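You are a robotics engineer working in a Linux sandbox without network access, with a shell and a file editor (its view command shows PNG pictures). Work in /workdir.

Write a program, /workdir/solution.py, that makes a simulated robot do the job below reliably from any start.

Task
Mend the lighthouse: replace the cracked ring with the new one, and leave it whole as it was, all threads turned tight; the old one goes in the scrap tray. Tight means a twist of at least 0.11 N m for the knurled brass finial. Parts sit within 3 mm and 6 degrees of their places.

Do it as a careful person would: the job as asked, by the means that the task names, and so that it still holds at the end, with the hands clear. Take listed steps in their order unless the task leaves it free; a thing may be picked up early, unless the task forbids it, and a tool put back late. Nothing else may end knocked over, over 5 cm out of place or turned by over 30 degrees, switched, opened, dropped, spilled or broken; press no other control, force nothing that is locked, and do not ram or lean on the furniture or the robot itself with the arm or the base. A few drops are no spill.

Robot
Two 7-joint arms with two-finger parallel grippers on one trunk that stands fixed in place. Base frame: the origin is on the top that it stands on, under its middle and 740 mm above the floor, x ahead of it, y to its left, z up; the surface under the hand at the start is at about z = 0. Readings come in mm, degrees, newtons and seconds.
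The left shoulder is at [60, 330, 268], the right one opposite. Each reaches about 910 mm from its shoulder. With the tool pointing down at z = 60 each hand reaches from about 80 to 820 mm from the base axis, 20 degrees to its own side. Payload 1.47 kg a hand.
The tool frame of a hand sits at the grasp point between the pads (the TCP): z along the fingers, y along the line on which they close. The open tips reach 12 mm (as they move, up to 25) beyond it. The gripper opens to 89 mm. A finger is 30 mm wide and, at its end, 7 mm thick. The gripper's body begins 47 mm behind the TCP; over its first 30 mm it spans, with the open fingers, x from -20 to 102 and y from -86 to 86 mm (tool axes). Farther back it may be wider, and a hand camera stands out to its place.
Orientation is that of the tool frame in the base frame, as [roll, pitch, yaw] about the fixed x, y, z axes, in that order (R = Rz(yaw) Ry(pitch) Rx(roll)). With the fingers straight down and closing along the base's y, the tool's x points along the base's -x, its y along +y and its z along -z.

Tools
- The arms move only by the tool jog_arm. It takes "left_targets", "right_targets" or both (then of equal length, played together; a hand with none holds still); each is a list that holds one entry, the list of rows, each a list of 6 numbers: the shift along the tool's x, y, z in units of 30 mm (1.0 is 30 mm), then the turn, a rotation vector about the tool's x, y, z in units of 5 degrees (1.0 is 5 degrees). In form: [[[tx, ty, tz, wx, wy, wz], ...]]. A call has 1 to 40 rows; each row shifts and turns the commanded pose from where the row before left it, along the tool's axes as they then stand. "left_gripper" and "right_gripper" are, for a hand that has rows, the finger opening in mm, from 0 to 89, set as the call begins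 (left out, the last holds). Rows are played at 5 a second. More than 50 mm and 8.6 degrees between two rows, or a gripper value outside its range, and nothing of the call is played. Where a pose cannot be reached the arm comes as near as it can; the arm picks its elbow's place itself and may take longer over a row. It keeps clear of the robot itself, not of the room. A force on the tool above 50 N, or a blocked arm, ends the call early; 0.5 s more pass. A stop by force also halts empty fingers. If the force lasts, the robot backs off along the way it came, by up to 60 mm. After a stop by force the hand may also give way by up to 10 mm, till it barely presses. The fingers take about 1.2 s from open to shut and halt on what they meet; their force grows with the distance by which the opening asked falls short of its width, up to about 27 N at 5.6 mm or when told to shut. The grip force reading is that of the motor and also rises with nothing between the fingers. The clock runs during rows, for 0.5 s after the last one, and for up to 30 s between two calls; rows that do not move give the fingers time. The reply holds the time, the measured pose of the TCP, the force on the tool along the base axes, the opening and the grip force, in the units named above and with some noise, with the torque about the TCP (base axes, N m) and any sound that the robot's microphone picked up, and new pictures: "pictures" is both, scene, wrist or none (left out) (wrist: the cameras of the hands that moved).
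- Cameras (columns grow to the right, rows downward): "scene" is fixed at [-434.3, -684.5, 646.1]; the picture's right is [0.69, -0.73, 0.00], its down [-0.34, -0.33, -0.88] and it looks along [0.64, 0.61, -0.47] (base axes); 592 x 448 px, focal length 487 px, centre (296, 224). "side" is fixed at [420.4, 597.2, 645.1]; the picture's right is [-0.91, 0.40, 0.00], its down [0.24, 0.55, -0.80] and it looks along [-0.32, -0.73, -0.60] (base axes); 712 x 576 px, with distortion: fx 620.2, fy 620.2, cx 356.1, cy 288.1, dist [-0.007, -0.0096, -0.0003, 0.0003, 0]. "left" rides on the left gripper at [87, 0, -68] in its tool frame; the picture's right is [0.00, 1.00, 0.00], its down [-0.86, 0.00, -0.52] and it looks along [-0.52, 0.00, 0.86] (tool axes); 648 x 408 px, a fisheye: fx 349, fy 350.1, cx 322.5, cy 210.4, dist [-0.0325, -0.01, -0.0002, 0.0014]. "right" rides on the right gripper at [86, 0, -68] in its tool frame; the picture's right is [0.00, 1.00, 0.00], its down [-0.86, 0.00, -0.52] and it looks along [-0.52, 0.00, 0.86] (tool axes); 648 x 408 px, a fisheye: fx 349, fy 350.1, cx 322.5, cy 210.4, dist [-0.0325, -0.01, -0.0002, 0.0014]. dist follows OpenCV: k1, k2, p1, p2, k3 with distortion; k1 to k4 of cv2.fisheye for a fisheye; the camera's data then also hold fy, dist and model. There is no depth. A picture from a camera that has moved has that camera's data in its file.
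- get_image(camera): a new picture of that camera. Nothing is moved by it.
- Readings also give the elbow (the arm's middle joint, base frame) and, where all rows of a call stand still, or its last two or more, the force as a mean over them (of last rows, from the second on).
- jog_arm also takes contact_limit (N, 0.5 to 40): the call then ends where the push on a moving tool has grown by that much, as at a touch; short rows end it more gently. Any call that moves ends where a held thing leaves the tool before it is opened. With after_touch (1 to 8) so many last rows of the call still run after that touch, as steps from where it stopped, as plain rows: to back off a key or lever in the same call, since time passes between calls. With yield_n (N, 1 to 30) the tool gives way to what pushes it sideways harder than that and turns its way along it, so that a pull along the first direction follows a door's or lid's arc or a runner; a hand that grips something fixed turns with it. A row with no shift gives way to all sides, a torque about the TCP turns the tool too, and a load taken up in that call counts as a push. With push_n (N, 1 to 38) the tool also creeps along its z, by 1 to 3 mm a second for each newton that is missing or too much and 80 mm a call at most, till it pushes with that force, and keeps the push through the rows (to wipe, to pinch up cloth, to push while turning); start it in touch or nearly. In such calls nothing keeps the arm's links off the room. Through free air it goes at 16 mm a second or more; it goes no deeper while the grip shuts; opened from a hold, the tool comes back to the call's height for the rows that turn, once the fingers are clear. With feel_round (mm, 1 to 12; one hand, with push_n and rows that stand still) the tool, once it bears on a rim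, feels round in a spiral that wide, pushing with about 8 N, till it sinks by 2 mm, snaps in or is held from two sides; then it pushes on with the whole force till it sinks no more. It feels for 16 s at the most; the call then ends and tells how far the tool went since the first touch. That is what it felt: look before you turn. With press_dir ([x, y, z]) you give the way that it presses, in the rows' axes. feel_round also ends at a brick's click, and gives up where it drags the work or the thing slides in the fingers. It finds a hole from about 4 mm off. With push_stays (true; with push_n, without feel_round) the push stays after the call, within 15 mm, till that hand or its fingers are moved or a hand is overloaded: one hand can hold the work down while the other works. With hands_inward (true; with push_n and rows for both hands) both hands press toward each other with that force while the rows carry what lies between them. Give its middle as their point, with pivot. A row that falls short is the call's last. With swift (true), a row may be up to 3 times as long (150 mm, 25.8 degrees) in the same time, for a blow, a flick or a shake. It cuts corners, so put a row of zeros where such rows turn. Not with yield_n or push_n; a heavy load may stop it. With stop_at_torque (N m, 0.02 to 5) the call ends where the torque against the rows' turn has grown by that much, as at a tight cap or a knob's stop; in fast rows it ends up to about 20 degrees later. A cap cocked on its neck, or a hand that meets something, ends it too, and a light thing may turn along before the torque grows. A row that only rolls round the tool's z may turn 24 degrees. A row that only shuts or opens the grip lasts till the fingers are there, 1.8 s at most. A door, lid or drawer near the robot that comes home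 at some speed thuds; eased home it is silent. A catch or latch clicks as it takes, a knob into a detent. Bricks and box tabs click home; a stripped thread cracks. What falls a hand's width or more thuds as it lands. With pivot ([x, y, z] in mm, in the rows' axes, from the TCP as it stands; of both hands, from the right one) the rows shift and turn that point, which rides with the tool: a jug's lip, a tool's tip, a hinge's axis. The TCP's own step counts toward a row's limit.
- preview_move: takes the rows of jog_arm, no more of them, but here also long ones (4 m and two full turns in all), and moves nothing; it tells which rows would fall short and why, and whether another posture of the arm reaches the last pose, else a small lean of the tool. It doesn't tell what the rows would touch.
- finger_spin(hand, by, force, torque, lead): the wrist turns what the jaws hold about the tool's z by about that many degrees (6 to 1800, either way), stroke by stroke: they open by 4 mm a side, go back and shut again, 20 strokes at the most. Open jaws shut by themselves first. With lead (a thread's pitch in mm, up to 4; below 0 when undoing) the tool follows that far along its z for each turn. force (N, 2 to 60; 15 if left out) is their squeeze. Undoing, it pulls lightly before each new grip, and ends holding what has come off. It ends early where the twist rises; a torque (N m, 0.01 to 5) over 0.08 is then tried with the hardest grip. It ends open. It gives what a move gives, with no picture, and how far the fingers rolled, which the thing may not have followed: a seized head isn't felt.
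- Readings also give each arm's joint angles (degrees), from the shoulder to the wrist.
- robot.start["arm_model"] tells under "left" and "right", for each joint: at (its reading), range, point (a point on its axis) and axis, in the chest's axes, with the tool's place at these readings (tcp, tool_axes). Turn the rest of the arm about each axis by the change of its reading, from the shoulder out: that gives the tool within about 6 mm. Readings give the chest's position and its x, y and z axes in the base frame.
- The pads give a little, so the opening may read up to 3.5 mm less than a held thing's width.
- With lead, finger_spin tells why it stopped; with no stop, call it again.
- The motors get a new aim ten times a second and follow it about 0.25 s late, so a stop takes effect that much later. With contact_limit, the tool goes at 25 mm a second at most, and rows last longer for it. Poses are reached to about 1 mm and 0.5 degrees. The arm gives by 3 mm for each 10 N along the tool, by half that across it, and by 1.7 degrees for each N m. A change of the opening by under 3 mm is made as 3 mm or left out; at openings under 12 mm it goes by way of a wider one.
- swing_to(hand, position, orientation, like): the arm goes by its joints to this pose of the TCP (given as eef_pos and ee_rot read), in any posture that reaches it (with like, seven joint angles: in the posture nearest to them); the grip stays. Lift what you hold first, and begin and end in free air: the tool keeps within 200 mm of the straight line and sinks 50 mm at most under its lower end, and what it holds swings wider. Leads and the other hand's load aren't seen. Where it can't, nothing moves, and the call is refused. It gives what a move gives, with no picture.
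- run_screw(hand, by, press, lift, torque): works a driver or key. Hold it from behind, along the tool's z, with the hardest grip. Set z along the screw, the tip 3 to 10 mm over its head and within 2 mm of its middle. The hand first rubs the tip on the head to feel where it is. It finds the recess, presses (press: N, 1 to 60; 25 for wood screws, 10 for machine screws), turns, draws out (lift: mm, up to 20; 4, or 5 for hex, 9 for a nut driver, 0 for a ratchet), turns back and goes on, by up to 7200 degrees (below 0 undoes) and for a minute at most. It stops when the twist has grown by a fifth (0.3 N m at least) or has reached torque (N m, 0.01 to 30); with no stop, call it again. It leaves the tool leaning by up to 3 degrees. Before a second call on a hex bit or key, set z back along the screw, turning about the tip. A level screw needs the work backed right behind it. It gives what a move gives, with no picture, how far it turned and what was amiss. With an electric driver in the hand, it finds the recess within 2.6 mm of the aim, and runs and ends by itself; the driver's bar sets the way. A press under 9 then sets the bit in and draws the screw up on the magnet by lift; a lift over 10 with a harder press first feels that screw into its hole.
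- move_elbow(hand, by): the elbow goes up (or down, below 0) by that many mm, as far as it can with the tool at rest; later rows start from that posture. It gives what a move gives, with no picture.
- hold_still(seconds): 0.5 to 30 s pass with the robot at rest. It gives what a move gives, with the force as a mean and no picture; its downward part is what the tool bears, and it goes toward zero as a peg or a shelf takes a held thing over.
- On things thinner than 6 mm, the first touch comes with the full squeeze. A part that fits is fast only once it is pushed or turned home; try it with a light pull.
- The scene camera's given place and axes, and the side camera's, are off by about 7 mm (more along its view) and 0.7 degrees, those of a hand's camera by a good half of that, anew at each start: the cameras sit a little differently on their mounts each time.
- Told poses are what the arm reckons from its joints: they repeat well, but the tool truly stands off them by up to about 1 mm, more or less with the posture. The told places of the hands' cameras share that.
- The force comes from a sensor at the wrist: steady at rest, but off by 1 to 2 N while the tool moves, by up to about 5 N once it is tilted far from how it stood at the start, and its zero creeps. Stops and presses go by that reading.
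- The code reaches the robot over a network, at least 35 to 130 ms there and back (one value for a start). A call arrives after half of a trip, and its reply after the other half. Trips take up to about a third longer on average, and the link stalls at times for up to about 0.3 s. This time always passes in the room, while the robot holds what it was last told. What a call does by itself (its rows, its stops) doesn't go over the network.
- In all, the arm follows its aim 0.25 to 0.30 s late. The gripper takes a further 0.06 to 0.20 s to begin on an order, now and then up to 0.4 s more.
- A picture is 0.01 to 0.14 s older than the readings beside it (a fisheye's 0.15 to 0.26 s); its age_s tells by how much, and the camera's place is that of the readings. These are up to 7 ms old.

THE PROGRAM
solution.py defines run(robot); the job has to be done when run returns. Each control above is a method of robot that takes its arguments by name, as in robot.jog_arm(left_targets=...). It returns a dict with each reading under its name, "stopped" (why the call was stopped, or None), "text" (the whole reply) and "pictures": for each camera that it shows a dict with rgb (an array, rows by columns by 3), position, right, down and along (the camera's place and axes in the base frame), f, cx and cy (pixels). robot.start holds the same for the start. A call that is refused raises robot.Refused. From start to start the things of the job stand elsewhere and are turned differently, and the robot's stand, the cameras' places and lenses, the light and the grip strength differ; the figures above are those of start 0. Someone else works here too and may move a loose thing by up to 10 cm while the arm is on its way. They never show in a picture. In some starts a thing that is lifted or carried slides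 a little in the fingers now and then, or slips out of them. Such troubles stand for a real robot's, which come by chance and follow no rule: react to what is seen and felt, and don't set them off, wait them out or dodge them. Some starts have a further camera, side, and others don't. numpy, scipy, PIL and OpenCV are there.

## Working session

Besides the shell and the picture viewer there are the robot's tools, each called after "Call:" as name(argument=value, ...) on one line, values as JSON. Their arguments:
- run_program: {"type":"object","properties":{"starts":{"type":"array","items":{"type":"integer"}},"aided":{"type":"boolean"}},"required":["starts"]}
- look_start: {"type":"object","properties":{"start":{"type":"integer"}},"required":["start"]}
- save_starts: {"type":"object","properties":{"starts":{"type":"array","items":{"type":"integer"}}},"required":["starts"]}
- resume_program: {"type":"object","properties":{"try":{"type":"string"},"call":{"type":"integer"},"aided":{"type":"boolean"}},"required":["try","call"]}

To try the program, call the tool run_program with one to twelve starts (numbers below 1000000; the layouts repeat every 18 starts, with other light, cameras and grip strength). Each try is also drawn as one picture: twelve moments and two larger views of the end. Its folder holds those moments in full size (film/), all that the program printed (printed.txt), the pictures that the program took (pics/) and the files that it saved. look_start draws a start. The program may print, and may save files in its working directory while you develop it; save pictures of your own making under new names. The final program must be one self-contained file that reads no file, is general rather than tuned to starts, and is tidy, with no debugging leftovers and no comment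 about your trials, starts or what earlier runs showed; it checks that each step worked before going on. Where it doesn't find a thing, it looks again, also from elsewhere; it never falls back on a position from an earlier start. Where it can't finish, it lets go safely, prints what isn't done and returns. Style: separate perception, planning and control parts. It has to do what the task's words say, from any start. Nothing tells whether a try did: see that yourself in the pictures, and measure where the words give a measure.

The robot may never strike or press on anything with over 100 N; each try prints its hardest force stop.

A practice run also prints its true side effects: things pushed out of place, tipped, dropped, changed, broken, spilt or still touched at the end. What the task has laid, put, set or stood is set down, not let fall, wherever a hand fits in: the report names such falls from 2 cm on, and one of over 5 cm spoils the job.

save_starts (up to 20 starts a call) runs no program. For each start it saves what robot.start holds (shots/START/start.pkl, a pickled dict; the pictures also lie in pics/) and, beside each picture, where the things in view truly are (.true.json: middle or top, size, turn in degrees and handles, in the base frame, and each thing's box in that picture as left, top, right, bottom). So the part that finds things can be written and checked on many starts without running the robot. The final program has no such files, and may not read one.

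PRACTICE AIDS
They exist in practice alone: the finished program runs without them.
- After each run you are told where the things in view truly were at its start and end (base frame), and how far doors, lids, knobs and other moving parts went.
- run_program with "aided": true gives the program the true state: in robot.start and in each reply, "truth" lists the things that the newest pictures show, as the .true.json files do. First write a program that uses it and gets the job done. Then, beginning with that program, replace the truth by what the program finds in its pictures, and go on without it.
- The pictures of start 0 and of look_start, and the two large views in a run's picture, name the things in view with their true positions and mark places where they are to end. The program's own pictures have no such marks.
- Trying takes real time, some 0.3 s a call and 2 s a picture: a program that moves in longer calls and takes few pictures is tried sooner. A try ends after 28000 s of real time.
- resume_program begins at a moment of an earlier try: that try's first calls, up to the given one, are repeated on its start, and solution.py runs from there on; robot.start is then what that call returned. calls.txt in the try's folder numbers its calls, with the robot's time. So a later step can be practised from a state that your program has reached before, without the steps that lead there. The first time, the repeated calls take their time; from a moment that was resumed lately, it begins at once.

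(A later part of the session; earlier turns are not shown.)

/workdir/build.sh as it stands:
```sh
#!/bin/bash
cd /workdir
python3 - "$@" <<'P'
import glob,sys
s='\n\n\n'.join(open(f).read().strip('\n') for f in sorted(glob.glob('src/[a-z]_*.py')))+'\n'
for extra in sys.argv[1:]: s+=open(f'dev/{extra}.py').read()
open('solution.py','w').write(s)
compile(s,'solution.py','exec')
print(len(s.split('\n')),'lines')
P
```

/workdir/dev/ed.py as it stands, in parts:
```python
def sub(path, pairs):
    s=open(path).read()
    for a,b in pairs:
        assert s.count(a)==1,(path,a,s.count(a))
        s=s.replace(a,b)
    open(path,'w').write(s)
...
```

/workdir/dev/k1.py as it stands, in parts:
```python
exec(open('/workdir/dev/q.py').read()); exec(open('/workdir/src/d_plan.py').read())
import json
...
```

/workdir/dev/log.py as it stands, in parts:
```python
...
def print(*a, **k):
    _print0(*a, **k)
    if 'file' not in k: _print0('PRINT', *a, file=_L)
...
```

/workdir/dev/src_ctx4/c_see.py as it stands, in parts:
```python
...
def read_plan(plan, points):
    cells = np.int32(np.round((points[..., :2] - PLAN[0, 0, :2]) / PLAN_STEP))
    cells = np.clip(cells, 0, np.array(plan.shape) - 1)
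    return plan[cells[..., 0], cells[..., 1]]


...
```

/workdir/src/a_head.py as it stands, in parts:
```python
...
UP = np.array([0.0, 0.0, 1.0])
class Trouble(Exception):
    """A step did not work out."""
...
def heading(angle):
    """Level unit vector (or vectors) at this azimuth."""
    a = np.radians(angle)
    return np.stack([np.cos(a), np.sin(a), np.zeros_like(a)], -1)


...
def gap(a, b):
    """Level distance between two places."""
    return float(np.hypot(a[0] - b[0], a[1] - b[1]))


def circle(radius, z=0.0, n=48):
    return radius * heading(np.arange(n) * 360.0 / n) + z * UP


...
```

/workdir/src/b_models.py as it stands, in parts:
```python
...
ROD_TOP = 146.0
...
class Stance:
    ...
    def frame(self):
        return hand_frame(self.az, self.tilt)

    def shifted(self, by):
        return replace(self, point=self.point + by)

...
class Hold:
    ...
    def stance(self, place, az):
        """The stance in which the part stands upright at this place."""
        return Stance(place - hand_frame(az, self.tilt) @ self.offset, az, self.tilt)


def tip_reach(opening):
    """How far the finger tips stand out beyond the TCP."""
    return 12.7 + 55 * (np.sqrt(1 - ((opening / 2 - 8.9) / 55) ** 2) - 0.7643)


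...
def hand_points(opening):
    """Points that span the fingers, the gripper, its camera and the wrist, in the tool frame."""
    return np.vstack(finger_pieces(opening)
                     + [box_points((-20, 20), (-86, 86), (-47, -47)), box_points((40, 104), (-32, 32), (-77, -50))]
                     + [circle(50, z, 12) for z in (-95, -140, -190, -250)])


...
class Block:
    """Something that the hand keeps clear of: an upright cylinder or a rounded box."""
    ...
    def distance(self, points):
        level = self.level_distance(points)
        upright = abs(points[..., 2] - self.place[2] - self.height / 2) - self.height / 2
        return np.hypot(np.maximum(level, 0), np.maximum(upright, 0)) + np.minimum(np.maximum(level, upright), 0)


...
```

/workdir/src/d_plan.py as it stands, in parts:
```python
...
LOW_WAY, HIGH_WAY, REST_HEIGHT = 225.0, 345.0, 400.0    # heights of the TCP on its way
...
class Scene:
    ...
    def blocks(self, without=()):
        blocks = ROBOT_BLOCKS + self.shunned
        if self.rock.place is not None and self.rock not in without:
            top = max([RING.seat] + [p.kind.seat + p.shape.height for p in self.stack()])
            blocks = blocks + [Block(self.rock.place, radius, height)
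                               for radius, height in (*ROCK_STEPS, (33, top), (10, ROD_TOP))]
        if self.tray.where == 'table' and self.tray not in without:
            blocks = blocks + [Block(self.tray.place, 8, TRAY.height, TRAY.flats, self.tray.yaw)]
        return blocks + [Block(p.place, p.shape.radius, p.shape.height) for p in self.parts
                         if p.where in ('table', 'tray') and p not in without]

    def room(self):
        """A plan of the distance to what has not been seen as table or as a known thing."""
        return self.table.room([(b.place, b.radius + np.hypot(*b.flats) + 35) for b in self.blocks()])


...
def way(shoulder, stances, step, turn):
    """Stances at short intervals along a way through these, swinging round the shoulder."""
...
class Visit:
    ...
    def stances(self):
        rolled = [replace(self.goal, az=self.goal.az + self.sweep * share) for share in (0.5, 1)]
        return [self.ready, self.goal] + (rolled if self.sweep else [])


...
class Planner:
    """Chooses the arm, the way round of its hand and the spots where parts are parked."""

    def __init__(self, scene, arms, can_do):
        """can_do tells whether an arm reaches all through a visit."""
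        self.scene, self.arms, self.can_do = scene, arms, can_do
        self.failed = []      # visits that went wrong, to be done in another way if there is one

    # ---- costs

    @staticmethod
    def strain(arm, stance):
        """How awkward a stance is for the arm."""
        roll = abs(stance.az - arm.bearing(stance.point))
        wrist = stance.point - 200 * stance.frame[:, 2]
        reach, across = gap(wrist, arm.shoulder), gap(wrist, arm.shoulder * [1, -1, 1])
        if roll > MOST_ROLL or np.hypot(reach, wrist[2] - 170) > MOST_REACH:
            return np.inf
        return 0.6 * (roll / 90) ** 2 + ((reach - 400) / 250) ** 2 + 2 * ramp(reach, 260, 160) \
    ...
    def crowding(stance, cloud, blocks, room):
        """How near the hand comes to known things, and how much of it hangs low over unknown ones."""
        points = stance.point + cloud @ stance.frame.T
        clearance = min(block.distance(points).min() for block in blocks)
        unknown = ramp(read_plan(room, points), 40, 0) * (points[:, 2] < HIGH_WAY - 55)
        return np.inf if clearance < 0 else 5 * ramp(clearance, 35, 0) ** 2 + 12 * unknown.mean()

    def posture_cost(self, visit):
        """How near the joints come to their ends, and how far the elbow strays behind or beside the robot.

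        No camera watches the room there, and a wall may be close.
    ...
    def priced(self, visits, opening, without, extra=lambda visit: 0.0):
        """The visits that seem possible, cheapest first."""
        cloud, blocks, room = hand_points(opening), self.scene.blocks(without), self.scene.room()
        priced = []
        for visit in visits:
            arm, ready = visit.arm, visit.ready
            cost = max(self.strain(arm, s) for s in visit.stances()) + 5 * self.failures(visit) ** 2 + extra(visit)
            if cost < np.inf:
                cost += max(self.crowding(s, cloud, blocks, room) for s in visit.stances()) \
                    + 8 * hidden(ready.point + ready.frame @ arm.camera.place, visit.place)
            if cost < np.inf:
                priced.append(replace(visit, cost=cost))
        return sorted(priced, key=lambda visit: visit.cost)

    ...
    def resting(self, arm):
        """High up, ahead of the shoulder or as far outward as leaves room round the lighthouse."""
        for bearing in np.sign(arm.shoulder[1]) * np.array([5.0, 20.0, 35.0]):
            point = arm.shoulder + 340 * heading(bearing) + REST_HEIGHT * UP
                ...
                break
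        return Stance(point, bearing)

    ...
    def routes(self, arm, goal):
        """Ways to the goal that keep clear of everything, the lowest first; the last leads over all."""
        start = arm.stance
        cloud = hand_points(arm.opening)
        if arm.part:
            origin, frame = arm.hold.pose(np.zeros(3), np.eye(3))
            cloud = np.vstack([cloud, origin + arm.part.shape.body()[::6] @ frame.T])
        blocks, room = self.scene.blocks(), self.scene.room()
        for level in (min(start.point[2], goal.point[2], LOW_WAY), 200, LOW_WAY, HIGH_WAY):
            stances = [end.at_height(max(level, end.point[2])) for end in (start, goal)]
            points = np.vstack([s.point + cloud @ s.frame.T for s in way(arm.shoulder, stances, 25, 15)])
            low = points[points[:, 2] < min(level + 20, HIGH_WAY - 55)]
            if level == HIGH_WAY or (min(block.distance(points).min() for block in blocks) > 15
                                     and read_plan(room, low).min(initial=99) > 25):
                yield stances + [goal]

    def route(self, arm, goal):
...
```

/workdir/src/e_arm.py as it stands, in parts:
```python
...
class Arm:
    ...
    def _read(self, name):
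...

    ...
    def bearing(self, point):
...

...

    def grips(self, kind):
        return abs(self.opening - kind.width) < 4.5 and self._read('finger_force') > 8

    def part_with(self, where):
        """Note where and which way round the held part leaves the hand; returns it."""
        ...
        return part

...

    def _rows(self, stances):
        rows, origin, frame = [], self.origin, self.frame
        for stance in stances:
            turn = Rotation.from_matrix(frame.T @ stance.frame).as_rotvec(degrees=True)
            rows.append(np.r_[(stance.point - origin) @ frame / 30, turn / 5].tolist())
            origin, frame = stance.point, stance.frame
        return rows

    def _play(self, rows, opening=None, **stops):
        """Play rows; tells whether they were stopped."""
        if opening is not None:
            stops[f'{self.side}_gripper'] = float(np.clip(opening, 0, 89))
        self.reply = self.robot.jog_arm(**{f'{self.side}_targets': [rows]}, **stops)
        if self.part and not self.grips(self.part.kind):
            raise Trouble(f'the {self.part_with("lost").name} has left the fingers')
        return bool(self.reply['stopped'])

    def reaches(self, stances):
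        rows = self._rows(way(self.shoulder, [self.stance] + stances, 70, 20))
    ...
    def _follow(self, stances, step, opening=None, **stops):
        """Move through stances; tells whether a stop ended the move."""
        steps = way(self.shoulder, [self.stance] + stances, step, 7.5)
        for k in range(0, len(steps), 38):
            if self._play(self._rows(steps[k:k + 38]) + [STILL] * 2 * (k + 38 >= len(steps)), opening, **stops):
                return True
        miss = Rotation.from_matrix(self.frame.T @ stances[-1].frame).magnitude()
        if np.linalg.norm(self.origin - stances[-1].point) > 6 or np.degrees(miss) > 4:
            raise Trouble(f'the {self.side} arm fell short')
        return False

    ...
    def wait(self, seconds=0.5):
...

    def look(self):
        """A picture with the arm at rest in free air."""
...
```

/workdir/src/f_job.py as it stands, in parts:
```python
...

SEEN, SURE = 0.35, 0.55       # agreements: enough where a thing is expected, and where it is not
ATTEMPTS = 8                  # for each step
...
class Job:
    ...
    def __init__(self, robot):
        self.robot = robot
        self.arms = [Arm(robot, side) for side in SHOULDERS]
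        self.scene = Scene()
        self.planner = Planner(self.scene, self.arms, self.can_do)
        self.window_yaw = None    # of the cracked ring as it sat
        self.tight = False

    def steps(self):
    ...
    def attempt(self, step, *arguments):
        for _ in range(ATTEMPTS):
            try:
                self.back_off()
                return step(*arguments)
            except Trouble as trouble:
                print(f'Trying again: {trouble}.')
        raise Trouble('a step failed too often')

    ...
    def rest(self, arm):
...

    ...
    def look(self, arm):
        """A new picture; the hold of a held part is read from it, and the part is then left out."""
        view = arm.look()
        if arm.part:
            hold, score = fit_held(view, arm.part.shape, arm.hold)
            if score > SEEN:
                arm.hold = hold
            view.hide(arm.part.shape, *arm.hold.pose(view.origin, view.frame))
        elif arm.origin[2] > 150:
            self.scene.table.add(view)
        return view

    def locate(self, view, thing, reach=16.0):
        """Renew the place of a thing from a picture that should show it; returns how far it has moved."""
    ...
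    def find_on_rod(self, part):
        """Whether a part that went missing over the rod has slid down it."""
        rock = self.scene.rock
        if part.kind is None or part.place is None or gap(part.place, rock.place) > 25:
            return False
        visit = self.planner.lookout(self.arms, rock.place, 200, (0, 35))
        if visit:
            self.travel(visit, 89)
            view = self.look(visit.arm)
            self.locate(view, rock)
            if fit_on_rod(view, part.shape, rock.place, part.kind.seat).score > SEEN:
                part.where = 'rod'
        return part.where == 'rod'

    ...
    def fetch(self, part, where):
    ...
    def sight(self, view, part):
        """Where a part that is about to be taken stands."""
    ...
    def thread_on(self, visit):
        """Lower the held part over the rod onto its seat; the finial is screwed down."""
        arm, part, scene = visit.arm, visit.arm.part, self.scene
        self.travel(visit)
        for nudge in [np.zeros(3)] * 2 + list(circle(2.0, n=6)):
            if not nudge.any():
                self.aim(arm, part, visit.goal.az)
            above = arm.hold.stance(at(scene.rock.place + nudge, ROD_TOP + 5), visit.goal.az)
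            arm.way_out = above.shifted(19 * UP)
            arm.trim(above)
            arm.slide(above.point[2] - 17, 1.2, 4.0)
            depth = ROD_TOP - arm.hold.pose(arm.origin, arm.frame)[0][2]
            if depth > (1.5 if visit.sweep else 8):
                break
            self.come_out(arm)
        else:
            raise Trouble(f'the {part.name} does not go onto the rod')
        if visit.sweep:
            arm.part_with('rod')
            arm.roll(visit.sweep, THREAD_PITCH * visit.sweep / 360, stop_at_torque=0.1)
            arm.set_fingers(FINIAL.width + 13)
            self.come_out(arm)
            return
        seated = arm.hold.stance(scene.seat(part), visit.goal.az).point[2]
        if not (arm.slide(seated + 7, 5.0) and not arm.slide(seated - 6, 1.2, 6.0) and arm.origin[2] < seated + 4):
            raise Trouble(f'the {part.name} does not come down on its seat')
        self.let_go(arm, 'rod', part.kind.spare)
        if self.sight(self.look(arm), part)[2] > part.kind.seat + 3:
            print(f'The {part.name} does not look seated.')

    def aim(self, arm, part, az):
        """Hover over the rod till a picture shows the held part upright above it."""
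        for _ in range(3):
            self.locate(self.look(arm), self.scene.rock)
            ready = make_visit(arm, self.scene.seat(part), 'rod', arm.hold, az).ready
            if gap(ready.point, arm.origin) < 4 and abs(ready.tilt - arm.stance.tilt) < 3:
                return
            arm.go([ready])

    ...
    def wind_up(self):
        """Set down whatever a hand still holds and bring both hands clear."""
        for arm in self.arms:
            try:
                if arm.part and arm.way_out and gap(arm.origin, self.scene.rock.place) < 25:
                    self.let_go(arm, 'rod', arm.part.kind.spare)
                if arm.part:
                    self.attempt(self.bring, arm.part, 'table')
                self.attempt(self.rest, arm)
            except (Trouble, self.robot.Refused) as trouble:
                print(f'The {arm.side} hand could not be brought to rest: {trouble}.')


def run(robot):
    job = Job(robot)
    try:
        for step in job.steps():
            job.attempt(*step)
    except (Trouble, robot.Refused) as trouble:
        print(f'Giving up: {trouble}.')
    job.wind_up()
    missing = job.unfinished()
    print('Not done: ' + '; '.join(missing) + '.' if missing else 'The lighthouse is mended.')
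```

```bash
cd /workdir && cp -r src dev/src_ctx5 && cat dev/ed.py && python3 - <<'P'
import sys; sys.path.insert(0,'dev')
from ed import *
sub('src/b_models.py',[("+ [circle(50, z, 12) for z in (-95, -140, -190, -250)])","+ [circle(42 if z > -90 else 50, z, 12) for z in range(-76, -260, -25)])")])
sub('src/d_plan.py',[
("(33, top), (10, ROD_TOP))]","(33, top), (14, ROD_TOP))]"),
('''    # ---- costs

''','''    def blocks(self, arm, without=()):
        """What this arm keeps clear of: the scene, and the other hand at rest."""
        rests = [self.resting(other) for other in self.arms if other is not arm]
        return self.scene.blocks(without) + [Block(s.point + 20 * heading(s.az) - 25 * UP, 100, 300) for s in rests]

    # ---- costs

'''),
('''        cloud, blocks, room = hand_points(opening), self.scene.blocks(without), self.scene.room()
        priced = []
''','''        cloud, room = hand_points(opening), self.scene.room()
        blocks = {arm: self.blocks(arm, without) for arm in self.arms}
        priced = []
'''),
("self.crowding(s, cloud, blocks, room)","self.crowding(s, cloud, blocks[arm], room)"),
('''the lowest first; the last leads over all."""''','''the lowest first; the last is high and drawn in."""'''),
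("blocks, room = self.scene.blocks(), self.scene.room()\n        for level","blocks, room = self.blocks(arm), self.scene.room()\n        for level"),
('''            if level == HIGH_WAY or (min(block.distance(points).min() for block in blocks) > 15
                                     and read_plan(room, low).min(initial=99) > 25):
                yield stances + [goal]
''','''            clearance = min(block.distance(points).min() for block in blocks)
            if clearance > 15 and read_plan(room, low).min(initial=99) > 25:
                yield stances + [goal]
        drawn_in = [s.shifted(min(0, 420 - gap(s.point, arm.shoulder)) * heading(arm.bearing(s.point)))
                    for s in stances]
        yield [stances[0], *drawn_in, stances[1], goal]
'''),
])
sub('src/e_arm.py',[
('''    def grips(self, kind):
        return abs(self.opening - kind.width) < 4.5 and self._read('finger_force') > 8
''','''    def grips(self, kind, slack=4.5):
        """Whether the fingers press on such a part; slack is how much further they may have shut."""
        return -slack < self.opening - kind.width < 4.5 and self._read('finger_force') > 8
'''),
('''        if self.part and not self.grips(self.part.kind):
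            raise Trouble(f'the {self.part_with("lost").name} has left the fingers')
''','''        if self.part and not self.grips(self.part.kind):
            self.relaying = True
            if not self.grips(self.part.kind, self.part.kind.width / 2):
                raise Trouble(f'the {self.part_with("lost").name} has left the fingers')
'''),
('''        steps = way(self.shoulder, [self.stance] + stances, step, 7.5)
''','''        steps = [self.stance] * (self._turn_to(self.stance) > 2) + way(self.shoulder, [self.stance] + stances, step, 7.5)
'''),
('''        miss = Rotation.from_matrix(self.frame.T @ stances[-1].frame).magnitude()
        if np.linalg.norm(self.origin - stances[-1].point) > 6 or np.degrees(miss) > 4:
''','''        if np.linalg.norm(self.origin - stances[-1].point) > 6 or self._turn_to(stances[-1]) > 4:
'''),
('''    def _rows(self, stances):''','''    def _turn_to(self, stance):
        return float(np.degrees(Rotation.from_matrix(self.frame.T @ stance.frame).magnitude()))

    def _rows(self, stances):'''),
('''opening):
            raise Trouble(f'the {self.side} arm was stopped on its way')''','''opening):
            self.wait(1.0)
            raise Trouble(f'the {self.side} arm was stopped on its way')'''),
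])
sub('src/f_job.py',[
("SEEN, SURE = 0.35, 0.55 ","SEEN, SURE = 0.2, 0.55  "),
("            except Trouble as trouble:\n                print(f'Trying","            except (Trouble, self.robot.Refused) as trouble:\n                print(f'Trying"),
("if score > SEEN:\n                arm.hold","if score > 0.3:\n                arm.hold"),
("part.kind.seat).score > SEEN:","part.kind.seat).score > 0.35:"),
('''            self.locate(self.look(arm), self.scene.rock)
            ready =''','''            self.locate(self.look(arm), self.scene.rock)
            if arm.relaying:
                raise Trouble(f'the {part.name} has slid in the fingers')
            ready ='''),
("except (Trouble, robot.Refused) as trouble:\n        print(f'Giving","except Trouble as trouble:\n        print(f'Giving"),
])
P
python3 dev/k2.py 0 1 8 2 10 2>&1 | cut -c1-170
```

```text
def sub(path, pairs):
    s=open(path).read()
    for a,b in pairs:
        assert s.count(a)==1,(path,a,s.count(a))
        s=s.replace(a,b)
    open(path,'w').write(s)
def between(path,a,b,new):
    s=open(path).read(); i=s.index(a); j=s.index(b,i) if b else len(s)
    open(path,'w').write(s[:i]+new+s[j:])
== layout 0 [ 140. -150.    0.] [ 93. -13.   0.]
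      90 1.2s ['l [ 140. -150.] roll 100 tilt 0 sw 0.0 c 2.3+0.0'] 2.0
finial      46 1.4s ['r [ 140. -150.] roll -90 tilt 0 sw 180 c 2.5+12.4'] 62.0
gallery      58 1.7s ['r [ 140. -150.] roll -10 tilt 0 sw 0.0 c 1.9+13.7'] 60.5
cracked ring      1254 3.3s ['r [ 140. -150.] roll 140 tilt -30 sw 0.0 c 1.7+2.8', 'r [106. 160.] roll 20 tilt -30 sw 0.0 c 0.4+0.0'] 0.5
new ring      484 0.2s ['r [ 93. -13.] roll -90 tilt 20 sw 0.0 c 1.6+0.0', 'l [ 140. -150.] roll -20 tilt -30 sw 0.0 c 0.0+0.0'] 4.5
== layout 1 [ 190. -100.    0.] [136. -13.   0.]
      90 0.5s ['l [ 190. -100.] roll 0 tilt 0 sw 0.0 c 0.9+0.0'] 2.0
finial      46 0.2s ['l [ 190. -100.] roll -90 tilt 0 sw 180 c 1.5+0.0'] 62.0
gallery      58 0.0s ['l [ 190. -100.] roll 0 tilt 0 sw 0.0 c 0.9+0.0'] 60.5
cracked ring      1653 3.1s ['r [ 190. -100.] roll 140 tilt -30 sw 0.0 c 1.5+0.7', 'r [200. 200.] roll 40 tilt -30 sw 0.0 c 0.3+0.0'] 2.0
new ring      355 0.3s ['l [136. -13.] roll 50 tilt 0 sw 0.0 c 3.5+0.0', 'l [ 190. -100.] roll 0 tilt -30 sw 0.0 c 0.1+0.0'] 4.5
== layout 8 [240. 150.   0.] [184. 237.   0.]
      87 0.4s ['l [240. 150.] roll 0 tilt 0 sw 0.0 c 0.9+0.0'] 2.0
finial      46 0.4s ['r [240. 150.] roll -90 tilt 0 sw 180 c 1.9+0.0'] 62.0
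gallery      58 0.0s ['r [240. 150.] roll 0 tilt 0 sw 0.0 c 1.3+0.0'] 60.5
cracked ring      1102 2.2s ['r [240. 150.] roll 10 tilt -30 sw 0.0 c 0.0+0.0', 'l [175. 476.] roll 130 tilt -30 sw 0.0 c 1.6+0.6'] 4.5
new ring      705 0.8s ['l [184. 237.] roll 10 tilt 20 sw 0.0 c 4.6+1.6', 'r [240. 150.] roll 10 tilt -30 sw 0.0 c 0.0+0.0'] 6.0
== layout 2 [219. 134.   0.] [103. 112.   0.]
      88 0.9s ['r [219. 134.] roll 0 tilt 0 sw 0.0 c 1.2+0.0'] 2.0
finial      46 0.4s ['r [219. 134.] roll -90 tilt 0 sw 180 c 1.8+0.0'] 62.0
gallery      58 0.0s ['r [219. 134.] roll 0 tilt 0 sw 0.0 c 1.2+0.0'] 60.5
cracked ring      1508 2.7s ['r [219. 134.] roll 10 tilt -30 sw 0.0 c 0.0+0.0', 'l [ 107. -166.] roll -30 tilt -30 sw 0.0 c 0.6+0.0'] 4.5
new ring      1543 0.1s ['r [103. 112.] roll 60 tilt -30 sw 0.0 c 3.9+0.0', 'r [219. 134.] roll 70 tilt -30 sw 0.0 c 0.4+0.0'] 0.5
== layout 10 [290. 276.   0.] [244. 142.   0.]
      74 0.2s ['l [290. 276.] roll 0 tilt 0 sw 0.0 c 0.9+0.0'] 2.0
finial      46 0.4s ['r [290. 276.] roll -90 tilt 0 sw 180 c 3.1+0.0'] 62.0
gallery      58 0.3s ['r [290. 276.] roll 0 tilt 0 sw 0.0 c 2.5+0.0'] 60.5
cracked ring      1456 0.1s ['r [290. 276.] roll 30 tilt -30 sw 0.0 c 0.6+0.0', 'r [ 70. 156.] roll 30 tilt -30 sw 0.0 c 0.8+0.0'] 0.5
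new ring      2045 0.1s ['r [244. 142.] roll 30 tilt -30 sw 0.0 c 0.1+0.0', 'r [290. 276.] roll 30 tilt -30 sw 0.0 c 0.6+0.0'] 0.5
```

```bash
cd /workdir && python3 - <<'P'
import sys; sys.path.insert(0,'dev')
from ed import *
sub('src/f_job.py',[
('''        if self.sight(self.look(arm), part)[2] > part.kind.seat + 3:
            print(f'The {part.name} does not look seated.')
''','''        if self.sight(self.look(arm), part)[2] > part.kind.seat + 3 and part not in self.reseated:
            self.reseated.append(part)
            self.fetch(part, 'rod')
            raise Trouble(f'the {part.name} did not look seated')
'''),
("        self.tight = False\n","        self.reseated = []        # parts that were taken off again because they sat high\n        self.tight = False\n"),
])
P
./build.sh log
cat > dev/sum.py <<'P'
import sys,glob,re
for f in sorted(glob.glob(f'/workdir/runs/{sys.argv[1]}_start*/log.txt'),key=lambda f:int(re.findall(r'start(\d+)',f)[0])):
    L=open(f).read().split('\n'); n=int(re.findall(r'start(\d+)',f)[0])
    print(n,'L',n%18,[l[6:].replace('Trying again: ','')[:60] for l in L if l.startswith('PRINT')], 'thud' if any('thud' in l for l in L) else '')
P
```

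```text
1798 lines
```

Call:
run_program(starts=[108,109,110,112,115,116,117,118,119,120,121,123], aided=true)

```text
start 108: the program ran to its end; ended at 830 s after 436 calls; force stops 0; side effects: none; picture: runs/027_start108/film.png
truly, at the start (base frame, mm): new ring middle [93.0, -13.0, 15.0], turned -164.0 degrees; railed gallery middle [140.0, -150.0, 92.0], turned -90.0 degrees; lighthouse lantern middle [140.0, -150.0, 103.0], turned -90.0 degrees; lighthouse roof middle [140.0, -150.0, 127.0], turned -90.0 degrees; knurled brass finial middle [140.0, -150.0, 148.0], turned -90.0 degrees; cracked ring middle [140.0, -150.0, 67.0], turned -90.0 degrees; mayak scrap top [106.0, 160.0, 4.0], turned -55.0 degrees; leaflet middle [464.0, -373.0, 133.0], turned -101.0 degrees; lighthouse rock middle [140.0, -150.0, 73.0], turned -90.0 degrees
truly, at the end (base frame, mm): new ring middle [140.0, -149.0, 67.0], turned -91.0 degrees; railed gallery middle [140.0, -149.0, 92.0], turned -87.0 degrees; lighthouse lantern middle [140.0, -150.0, 103.0], turned -89.0 degrees; lighthouse roof middle [140.0, -150.0, 127.0], turned -84.0 degrees; knurled brass finial middle [140.0, -150.0, 148.0], turned 82.0 degrees; cracked ring middle [106.0, 160.0, 19.0], turned 166.0 degrees; mayak scrap top [106.0, 160.0, 4.0], turned -55.0 degrees; leaflet middle [464.0, -373.0, 133.0], turned -101.0 degrees; paint pot middle [535.0, 350.0, 26.0], turned -60.0 degrees; glue bottle middle [545.0, 250.0, 60.0], turned -90.0 degrees
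Trying again: the new ring has left the fingers.
The finial bore a twist of 0.15 N m.
The lighthouse is mended.
calls 436 pics 55 real 938

start 109: the program ran to its end; ended at 738 s after 402 calls; force stops 0; side effects: none; picture: runs/027_start109/film.png
truly, at the start (base frame, mm): new ring middle [136.0, -13.0, 15.0], turned -21.0 degrees; railed gallery middle [190.0, -100.0, 92.0], turned -90.0 degrees; lighthouse lantern middle [190.0, -100.0, 103.0], turned -90.0 degrees; lighthouse roof middle [190.0, -100.0, 127.0], turned -90.0 degrees; knurled brass finial middle [190.0, -100.0, 148.0], turned -90.0 degrees; cracked ring middle [190.0, -100.0, 67.0], turned -90.0 degrees; mayak scrap top [98.0, 125.0, 4.0], turned 166.0 degrees; leaflet middle [508.0, -251.0, 133.0], turned -99.0 degrees; lighthouse rock middle [190.0, -100.0, 73.0], turned -90.0 degrees
truly, at the end (base frame, mm): new ring middle [192.0, -100.0, 67.0], turned -90.0 degrees; railed gallery middle [192.0, -100.0, 92.0], turned -90.0 degrees; lighthouse lantern middle [191.0, -100.0, 103.0], turned -89.0 degrees; lighthouse roof middle [192.0, -100.0, 127.0], turned -88.0 degrees; knurled brass finial middle [191.0, -100.0, 148.0], turned 82.0 degrees; cracked ring middle [98.0, 126.0, 19.0], turned 154.0 degrees; mayak scrap top [98.0, 125.0, 4.0], turned 166.0 degrees; leaflet middle [508.0, -251.0, 133.0], turned -99.0 degrees; glue bottle middle [595.0, 300.0, 60.0], turned -90.0 degrees; paint pot middle [585.0, 400.0, 26.0], turned -60.0 degrees
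The finial bore a twist of 0.15 N m.
The lighthouse is mended.
calls 402 pics 52 real 818

start 110: the program ran to its end; ended at 960 s after 698 calls; force stops 0; side effects: none; picture: runs/027_start110/film.png
truly, at the start (base frame, mm): new ring middle [103.0, 112.0, 15.0], turned 68.0 degrees; railed gallery middle [219.0, 134.0, 92.0], turned 45.0 degrees; lighthouse lantern middle [219.0, 134.0, 103.0], turned 45.0 degrees; lighthouse roof middle [219.0, 134.0, 127.0], turned 45.0 degrees; knurled brass finial middle [219.0, 134.0, 148.0], turned 45.0 degrees; cracked ring middle [219.0, 134.0, 67.0], turned 45.0 degrees; mayak scrap top [107.0, -166.0, 4.0], turned 65.0 degrees; leaflet middle [378.0, 495.0, 133.0], turned 50.0 degrees
truly, at the end (base frame, mm): new ring middle [219.0, 135.0, 67.0], turned 46.0 degrees; railed gallery middle [219.0, 135.0, 92.0], turned 45.0 degrees; lighthouse lantern middle [219.0, 134.0, 103.0], turned 39.0 degrees; lighthouse roof middle [219.0, 135.0, 127.0], turned 45.0 degrees; knurled brass finial middle [323.0, -67.0, -18.0], turned -13.0 degrees; cracked ring middle [109.0, -166.0, 19.0], turned 155.0 degrees; mayak scrap top [107.0, -166.0, 4.0], turned 65.0 degrees; leaflet middle [378.0, 495.0, 133.0], turned 50.0 degrees
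Trying again: the finial has left the fingers.
Trying again: the finial is nowhere to be seen.
Trying again: the finial is nowhere to be seen.
Trying again: the finial is nowhere to be seen.
Trying again: the finial is nowhere to be seen.
Trying again: the finial is nowhere to be seen.
Trying again: the finial is nowhere to be seen.
Trying again: the finial is nowhere to be seen.
Giving up: a step failed too often.
Not done: the finial is not on the lighthouse; the finial has not been tightened.
calls 698 pics 106 real 1073

start 112: the program ran to its end; ended at 686 s after 364 calls; force stops 0; side effects: none; picture: runs/027_start112/film.png
truly, at the start (base frame, mm): new ring middle [293.0, 54.0, 15.0], turned -179.0 degrees; railed gallery middle [240.0, -50.0, 92.0], turned -90.0 degrees; lighthouse lantern middle [240.0, -50.0, 103.0], turned -90.0 degrees; lighthouse roof middle [240.0, -50.0, 127.0], turned -90.0 degrees; knurled brass finial middle [240.0, -50.0, 148.0], turned -90.0 degrees; cracked ring middle [240.0, -50.0, 67.0], turned -90.0 degrees; mayak scrap top [154.0, 159.0, 4.0], turned -113.0 degrees; leaflet middle [508.0, -346.0, 133.0], turned -77.0 degrees; lighthouse rock middle [240.0, -50.0, 73.0], turned -90.0 degrees; scrap tray middle [154.0, 159.0, 13.0], turned -113.0 degrees
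truly, at the end (base frame, mm): new ring middle [241.0, -50.0, 67.0], turned 179.0 degrees; railed gallery middle [240.0, -50.0, 92.0], turned -90.0 degrees; lighthouse lantern middle [240.0, -50.0, 103.0], turned -91.0 degrees; lighthouse roof middle [240.0, -50.0, 127.0], turned -91.0 degrees; knurled brass finial middle [240.0, -50.0, 148.0], turned 82.0 degrees; cracked ring middle [155.0, 160.0, 19.0], turned -177.0 degrees; mayak scrap top [154.0, 159.0, 4.0], turned -113.0 degrees; leaflet middle [508.0, -346.0, 133.0], turned -77.0 degrees; glue bottle middle [645.0, 350.0, 60.0], turned -90.0 degrees
The finial bore a twist of 0.15 N m.
The lighthouse is mended.
calls 364 pics 46 real 732

start 115: the program ran to its end; ended at 774 s after 400 calls; force stops 0; side effects: none; picture: runs/027_start115/film.png
truly, at the start (base frame, mm): new ring middle [232.0, 6.0, 15.0], turned -165.0 degrees; railed gallery middle [140.0, -50.0, 92.0], turned -90.0 degrees; lighthouse lantern middle [140.0, -50.0, 103.0], turned -90.0 degrees; lighthouse roof middle [140.0, -50.0, 127.0], turned -90.0 degrees; knurled brass finial middle [140.0, -50.0, 148.0], turned -90.0 degrees; cracked ring middle [140.0, -50.0, 67.0], turned -90.0 degrees; mayak scrap top [101.0, 191.0, 4.0], turned -96.0 degrees; leaflet middle [461.0, -195.0, 133.0], turned -94.0 degrees; glue bottle middle [545.0, 350.0, 60.0], turned -90.0 degrees; lighthouse rock middle [140.0, -50.0, 73.0], turned -90.0 degrees; scrap tray middle [101.0, 191.0, 13.0], turned -96.0 degrees
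truly, at the end (base frame, mm): new ring middle [141.0, -51.0, 67.0], turned 180.0 degrees; railed gallery middle [141.0, -50.0, 92.0], turned -90.0 degrees; lighthouse lantern middle [140.0, -51.0, 103.0], turned -90.0 degrees; lighthouse roof middle [140.0, -50.0, 127.0], turned -91.0 degrees; knurled brass finial middle [140.0, -50.0, 148.0], turned 81.0 degrees; cracked ring middle [101.0, 190.0, 19.0], turned -135.0 degrees; mayak scrap top [101.0, 191.0, 4.0], turned -96.0 degrees; leaflet middle [461.0, -195.0, 133.0], turned -94.0 degrees; glue bottle middle [545.0, 350.0, 60.0], turned -90.0 degrees; paint pot middle [535.0, 450.0, 26.0], turned -60.0 degrees
Trying again: the roof does not come down on its seat.
The finial bore a twist of 0.15 N m.
The lighthouse is mended.
calls 400 pics 48 real 860

start 116: the program ran to its end; ended at 554 s after 325 calls; force stops 0; side effects: none; picture: runs/027_start116/film.png
truly, at the start (base frame, mm): new ring middle [184.0, 237.0, 15.0], turned -43.0 degrees; railed gallery middle [240.0, 150.0, 92.0], turned -90.0 degrees; lighthouse lantern middle [240.0, 150.0, 103.0], turned -90.0 degrees; lighthouse roof middle [240.0, 150.0, 127.0], turned -90.0 degrees; knurled brass finial middle [240.0, 150.0, 148.0], turned -90.0 degrees; cracked ring middle [240.0, 150.0, 67.0], turned -90.0 degrees; mayak scrap top [175.0, 476.0, 4.0], turned -85.0 degrees; leaflet middle [534.0, -88.0, 133.0], turned -98.0 degrees; scrap tray middle [175.0, 476.0, 13.0], turned -85.0 degrees; lighthouse rock middle [240.0, 150.0, 73.0], turned -90.0 degrees
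truly, at the end (base frame, mm): new ring middle [240.0, 151.0, 67.0], turned -90.0 degrees; railed gallery middle [201.0, 345.0, 10.0], turned -127.0 degrees; lighthouse lantern middle [340.0, 30.0, 14.0], turned -108.0 degrees; lighthouse roof middle [201.0, 10.0, 10.0], turned -132.0 degrees; knurled brass finial middle [260.0, -50.0, 11.0], turned -16.0 degrees; cracked ring middle [174.0, 475.0, 19.0], turned -98.0 degrees; mayak scrap top [175.0, 476.0, 4.0], turned -85.0 degrees; lighthouse rock middle [240.0, 150.0, 73.0], turned -90.0 degrees; scrap tray middle [175.0, 476.0, 13.0], turned -85.0 degrees
Trying again: the gallery is not where it was.
Trying again: the right arm fell short.
Trying again: the right arm fell short.
Trying again: the right arm fell short.
Trying again: the right arm fell short.
Trying again: the right arm fell short.
Trying again: the right arm fell short.
Trying again: the right arm fell short.
Giving up: a step failed too often.
Trying again: the right arm fell short.
Trying again: the right arm fell short.
Trying again: the right arm fell short.
Trying again: the right arm fell short.
Trying again: the right arm fell short.
Trying again: the right arm fell short.
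Trying again: the right arm fell short.
Trying again: the right arm fell short.
The right hand could not be brought to rest: a step failed too often.
Not done: the gallery is not on the lighthouse; the lantern is not on the lighthouse; the roof is not on the lighthouse; the finial is not on the lighthouse; the finial has not been tightened.
calls 325 pics 43 real 535

start 117: the program ran to its end; ended at 790 s after 425 calls; force stops 0; side effects: none; picture: runs/027_start117/film.png
truly, at the start (base frame, mm): new ring middle [124.0, 21.0, 15.0], turned 125.0 degrees; railed gallery middle [190.0, -100.0, 92.0], turned -90.0 degrees; lighthouse lantern middle [190.0, -100.0, 103.0], turned -90.0 degrees; lighthouse roof middle [190.0, -100.0, 127.0], turned -90.0 degrees; knurled brass finial middle [190.0, -100.0, 148.0], turned -90.0 degrees; cracked ring middle [190.0, -100.0, 67.0], turned -90.0 degrees; mayak scrap top [250.0, 236.0, 4.0], turned -119.0 degrees; leaflet middle [456.0, -409.0, 133.0], turned -104.0 degrees; lighthouse rock middle [190.0, -100.0, 73.0], turned -90.0 degrees
truly, at the end (base frame, mm): new ring middle [191.0, -100.0, 67.0], turned 0.0 degrees; railed gallery middle [190.0, -99.0, 92.0], turned -87.0 degrees; lighthouse lantern middle [190.0, -99.0, 103.0], turned -90.0 degrees; lighthouse roof middle [190.0, -100.0, 127.0], turned -90.0 degrees; knurled brass finial middle [190.0, -100.0, 148.0], turned 80.0 degrees; cracked ring middle [250.0, 235.0, 19.0], turned 65.0 degrees; mayak scrap top [250.0, 236.0, 4.0], turned -119.0 degrees; leaflet middle [456.0, -409.0, 133.0], turned -104.0 degrees; glue bottle middle [595.0, 300.0, 60.0], turned -90.0 degrees; paint pot middle [585.0, 400.0, 26.0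], turned -60.0 degrees; scrap tray middle [250.0, 236.0, 13.0], turned -119.0 degrees
Trying again: the hand touched something on its way down.
Trying again: the hand touched something on its way down.
Trying again: the roof is not where it was.
The finial bore a twist of 0.15 N m.
The lighthouse is mended.
calls 425 pics 55 real 863

start 118: the program ran to its end; ended at 421 s after 235 calls; force stops 0; side effects: pressed on wall gallery with the arm or base; picture: runs/027_start118/film.png
truly, at the start (base frame, mm): new ring middle [244.0, 142.0, 15.0], turned 5.0 degrees; railed gallery middle [290.0, 276.0, 92.0], turned 45.0 degrees; lighthouse lantern middle [290.0, 276.0, 103.0], turned 45.0 degrees; lighthouse roof middle [290.0, 276.0, 127.0], turned 45.0 degrees; knurled brass finial middle [290.0, 276.0, 148.0], turned 45.0 degrees; cracked ring middle [290.0, 276.0, 67.0], turned 45.0 degrees; mayak scrap top [70.0, 156.0, 4.0], turned 27.0 degrees; lighthouse rock middle [290.0, 276.0, 73.0], turned 45.0 degrees; leaflet middle [381.0, 675.0, 133.0], turned 60.0 degrees
truly, at the end (base frame, mm): new ring middle [244.0, 142.0, 15.0], turned 5.0 degrees; railed gallery middle [190.0, 57.0, 10.0], turned 67.0 degrees; lighthouse lantern middle [310.0, 57.0, 14.0], turned 33.0 degrees; lighthouse roof middle [391.0, 117.0, 10.0], turned 29.0 degrees; knurled brass finial middle [250.0, -4.0, 11.0], turned 127.0 degrees; cracked ring middle [490.0, 276.0, 15.0], turned -129.0 degrees; mayak scrap top [70.0, 156.0, 4.0], turned 27.0 degrees; leaflet middle [381.0, 675.0, 133.0], turned 60.0 degrees
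Trying again: the left arm was stopped on its way.
Trying again: the left arm was stopped on its way.
Trying again: the left arm was stopped on its way.
Trying again: the left arm was stopped on its way.
Trying again: the left arm was stopped on its way.
Trying again: the left arm was stopped on its way.
Trying again: the left arm was stopped on its way.
Trying again: the left arm was stopped on its way.
Giving up: a step failed too often.
Trying again: the left arm was stopped on its way.
Trying again: the left arm was stopped on its way.
Trying again: the left arm was stopped on its way.
Trying again: the left arm was stopped on its way.
Not done: the cracked ring is not in the scrap tray; the new ring is not on the lighthouse; the gallery is not on the lighthouse; the lantern is not on the lighthouse; the roof is not on the lighthouse; the finial is not on the lighthouse; the finial has not been tightened.
calls 235 pics 27 real 473

start 119: the program ran to its end; ended at 735 s after 374 calls; force stops 0; side effects: none; picture: runs/027_start119/film.png
truly, at the start (base frame, mm): new ring middle [267.0, 54.0, 15.0], turned 136.0 degrees; railed gallery middle [240.0, -50.0, 92.0], turned -90.0 degrees; lighthouse lantern middle [240.0, -50.0, 103.0], turned -90.0 degrees; lighthouse roof middle [240.0, -50.0, 127.0], turned -90.0 degrees; knurled brass finial middle [240.0, -50.0, 148.0], turned -90.0 degrees; cracked ring middle [240.0, -50.0, 67.0], turned -90.0 degrees; mayak scrap top [134.0, 123.0, 4.0], turned -108.0 degrees; leaflet middle [471.0, -277.0, 133.0], turned -99.0 degrees; lighthouse rock middle [240.0, -50.0, 73.0], turned -90.0 degrees; scrap tray middle [134.0, 123.0, 13.0], turned -108.0 degrees
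truly, at the end (base frame, mm): new ring middle [240.0, -49.0, 67.0], turned -180.0 degrees; railed gallery middle [240.0, -50.0, 92.0], turned -90.0 degrees; lighthouse lantern middle [240.0, -50.0, 103.0], turned -90.0 degrees; lighthouse roof middle [240.0, -50.0, 127.0], turned -91.0 degrees; knurled brass finial middle [240.0, -50.0, 148.0], turned -93.0 degrees; cracked ring middle [134.0, 123.0, 19.0], turned -167.0 degrees; mayak scrap top [134.0, 123.0, 4.0], turned -108.0 degrees; leaflet middle [471.0, -277.0, 133.0], turned -99.0 degrees; glue bottle middle [645.0, 350.0, 60.0], turned -90.0 degrees
The finial bore a twist of 0.15 N m.
The lighthouse is mended.
calls 374 pics 46 real 806

start 120: the program ran to its end; ended at 1063 s after 723 calls; force stops 0; side effects: none; picture: runs/027_start120/film.png
truly, at the start (base frame, mm): new ring middle [142.0, 13.0, 15.0], turned -152.0 degrees; railed gallery middle [190.0, -100.0, 92.0], turned -90.0 degrees; lighthouse lantern middle [190.0, -100.0, 103.0], turned -90.0 degrees; lighthouse roof middle [190.0, -100.0, 127.0], turned -90.0 degrees; knurled brass finial middle [190.0, -100.0, 148.0], turned -90.0 degrees; cracked ring middle [190.0, -100.0, 67.0], turned -90.0 degrees; mayak scrap top [288.0, 227.0, 4.0], turned -96.0 degrees; leaflet middle [513.0, -259.0, 133.0], turned -79.0 degrees; lighthouse rock middle [190.0, -100.0, 73.0], turned -90.0 degrees; scrap tray middle [288.0, 227.0, 13.0], turned -96.0 degrees
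truly, at the end (base frame, mm): new ring middle [453.0, 217.0, 15.0], turned -75.0 degrees; railed gallery middle [230.0, 79.0, 10.0], turned -73.0 degrees; lighthouse lantern middle [290.0, -260.0, 14.0], turned -65.0 degrees; lighthouse roof middle [430.0, 80.0, 10.0], turned -31.0 degrees; knurled brass finial middle [289.0, 40.0, 11.0], turned 23.0 degrees; cracked ring middle [290.0, 232.0, 19.0], turned -140.0 degrees; mayak scrap top [288.0, 233.0, 4.0], turned -93.0 degrees; leaflet middle [513.0, -259.0, 133.0], turned -79.0 degrees; glue bottle middle [595.0, 300.0, 60.0], turned -90.0 degrees; paint pot middle [585.0, 400.0, 26.0], turned -60.0 degrees; scrap tray middle [288.0, 233.0, 13.0], turned -93.0 degrees
Trying again: the new ring does not go onto the rod.
Trying again: the new ring does not go onto the rod.
Trying again: the new ring does not go onto the rod.
Trying again: the new ring does not go onto the rod.
Trying again: the new ring does not go onto the rod.
Trying again: the new ring has left the fingers.
Trying again: the new ring does not go onto the rod.
Trying again: the new ring does not go onto the rod.
Giving up: a step failed too often.
Not done: the new ring is not on the lighthouse; the gallery is not on the lighthouse; the lantern is not on the lighthouse; the roof is not on the lighthouse; the finial is not on the lighthouse; the finial has not been tightened.
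calls 723 pics 52 real 965

start 121: the program ran to its end; ended at 727 s after 385 calls; force stops 0; side effects: none; picture: runs/027_start121/film.png
truly, at the start (base frame, mm): new ring middle [106.0, 68.0, 15.0], turned -168.0 degrees; railed gallery middle [190.0, -50.0, 92.0], turned -90.0 degrees; lighthouse lantern middle [190.0, -50.0, 103.0], turned -90.0 degrees; lighthouse roof middle [190.0, -50.0, 127.0], turned -90.0 degrees; knurled brass finial middle [190.0, -50.0, 148.0], turned -90.0 degrees; cracked ring middle [190.0, -50.0, 67.0], turned -90.0 degrees; mayak scrap top [266.0, 168.0, 4.0], turned -59.0 degrees; leaflet middle [491.0, -230.0, 133.0], turned -108.0 degrees; lighthouse rock middle [190.0, -50.0, 73.0], turned -90.0 degrees; scrap tray middle [266.0, 168.0, 13.0], turned -59.0 degrees
truly, at the end (base frame, mm): new ring middle [190.0, -50.0, 67.0], turned -94.0 degrees; railed gallery middle [190.0, -51.0, 92.0], turned -90.0 degrees; lighthouse lantern middle [190.0, -50.0, 103.0], turned -90.0 degrees; lighthouse roof middle [190.0, -50.0, 127.0], turned -90.0 degrees; knurled brass finial middle [190.0, -50.0, 148.0], turned 125.0 degrees; cracked ring middle [266.0, 167.0, 19.0], turned -177.0 degrees; mayak scrap top [266.0, 168.0, 4.0], turned -59.0 degrees; leaflet middle [491.0, -230.0, 133.0], turned -108.0 degrees; glue bottle middle [595.0, 350.0, 60.0], turned -90.0 degrees; paint pot middle [585.0, 450.0, 26.0], turned -60.0 degrees
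The finial bore a twist of 0.15 N m.
The lighthouse is mended.
calls 385 pics 51 real 809

start 123: the program ran to its end; ended at 857 s after 741 calls; force stops 0; side effects: none; picture: runs/027_start123/film.png
truly, at the start (base frame, mm): new ring middle [140.0, 67.0, 15.0], turned -4.0 degrees; railed gallery middle [190.0, -100.0, 92.0], turned -90.0 degrees; lighthouse lantern middle [190.0, -100.0, 103.0], turned -90.0 degrees; lighthouse roof middle [190.0, -100.0, 127.0], turned -90.0 degrees; knurled brass finial middle [190.0, -100.0, 148.0], turned -90.0 degrees; cracked ring middle [190.0, -100.0, 67.0], turned -90.0 degrees; mayak scrap top [309.0, 123.0, 4.0], turned -57.0 degrees; leaflet middle [524.0, -293.0, 133.0], turned -94.0 degrees; scrap tray middle [309.0, 123.0, 13.0], turned -57.0 degrees; lighthouse rock middle [190.0, -100.0, 73.0], turned -90.0 degrees
truly, at the end (base frame, mm): new ring middle [161.0, 136.0, 15.0], turned -6.0 degrees; railed gallery middle [291.0, -221.0, 10.0], turned -84.0 degrees; lighthouse lantern middle [231.0, 39.0, 14.0], turned 4.0 degrees; lighthouse roof middle [490.0, 100.0, 10.0], turned -45.0 degrees; knurled brass finial middle [311.0, -20.0, 11.0], turned -20.0 degrees; cracked ring middle [309.0, 123.0, 19.0], turned 34.0 degrees; mayak scrap top [309.0, 123.0, 4.0], turned -57.0 degrees; leaflet middle [524.0, -293.0, 133.0], turned -94.0 degrees; glue bottle middle [595.0, 300.0, 60.0], turned -90.0 degrees; paint pot middle [585.0, 400.0, 26.0], turned -60.0 degrees
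Trying again: the new ring is not where it was.
Trying again: the new ring is nowhere to be seen.
Trying again: the new ring is nowhere to be seen.
Trying again: the new ring is nowhere to be seen.
Trying again: the new ring is nowhere to be seen.
Trying again: the new ring is nowhere to be seen.
Trying again: the new ring is nowhere to be seen.
Trying again: the new ring is nowhere to be seen.
Giving up: a step failed too often.
Not done: the new ring is not on the lighthouse; the gallery is not on the lighthouse; the lantern is not on the lighthouse; the roof is not on the lighthouse; the finial is not on the lighthouse; the finial has not been tightened.
calls 741 pics 137 real 827
```

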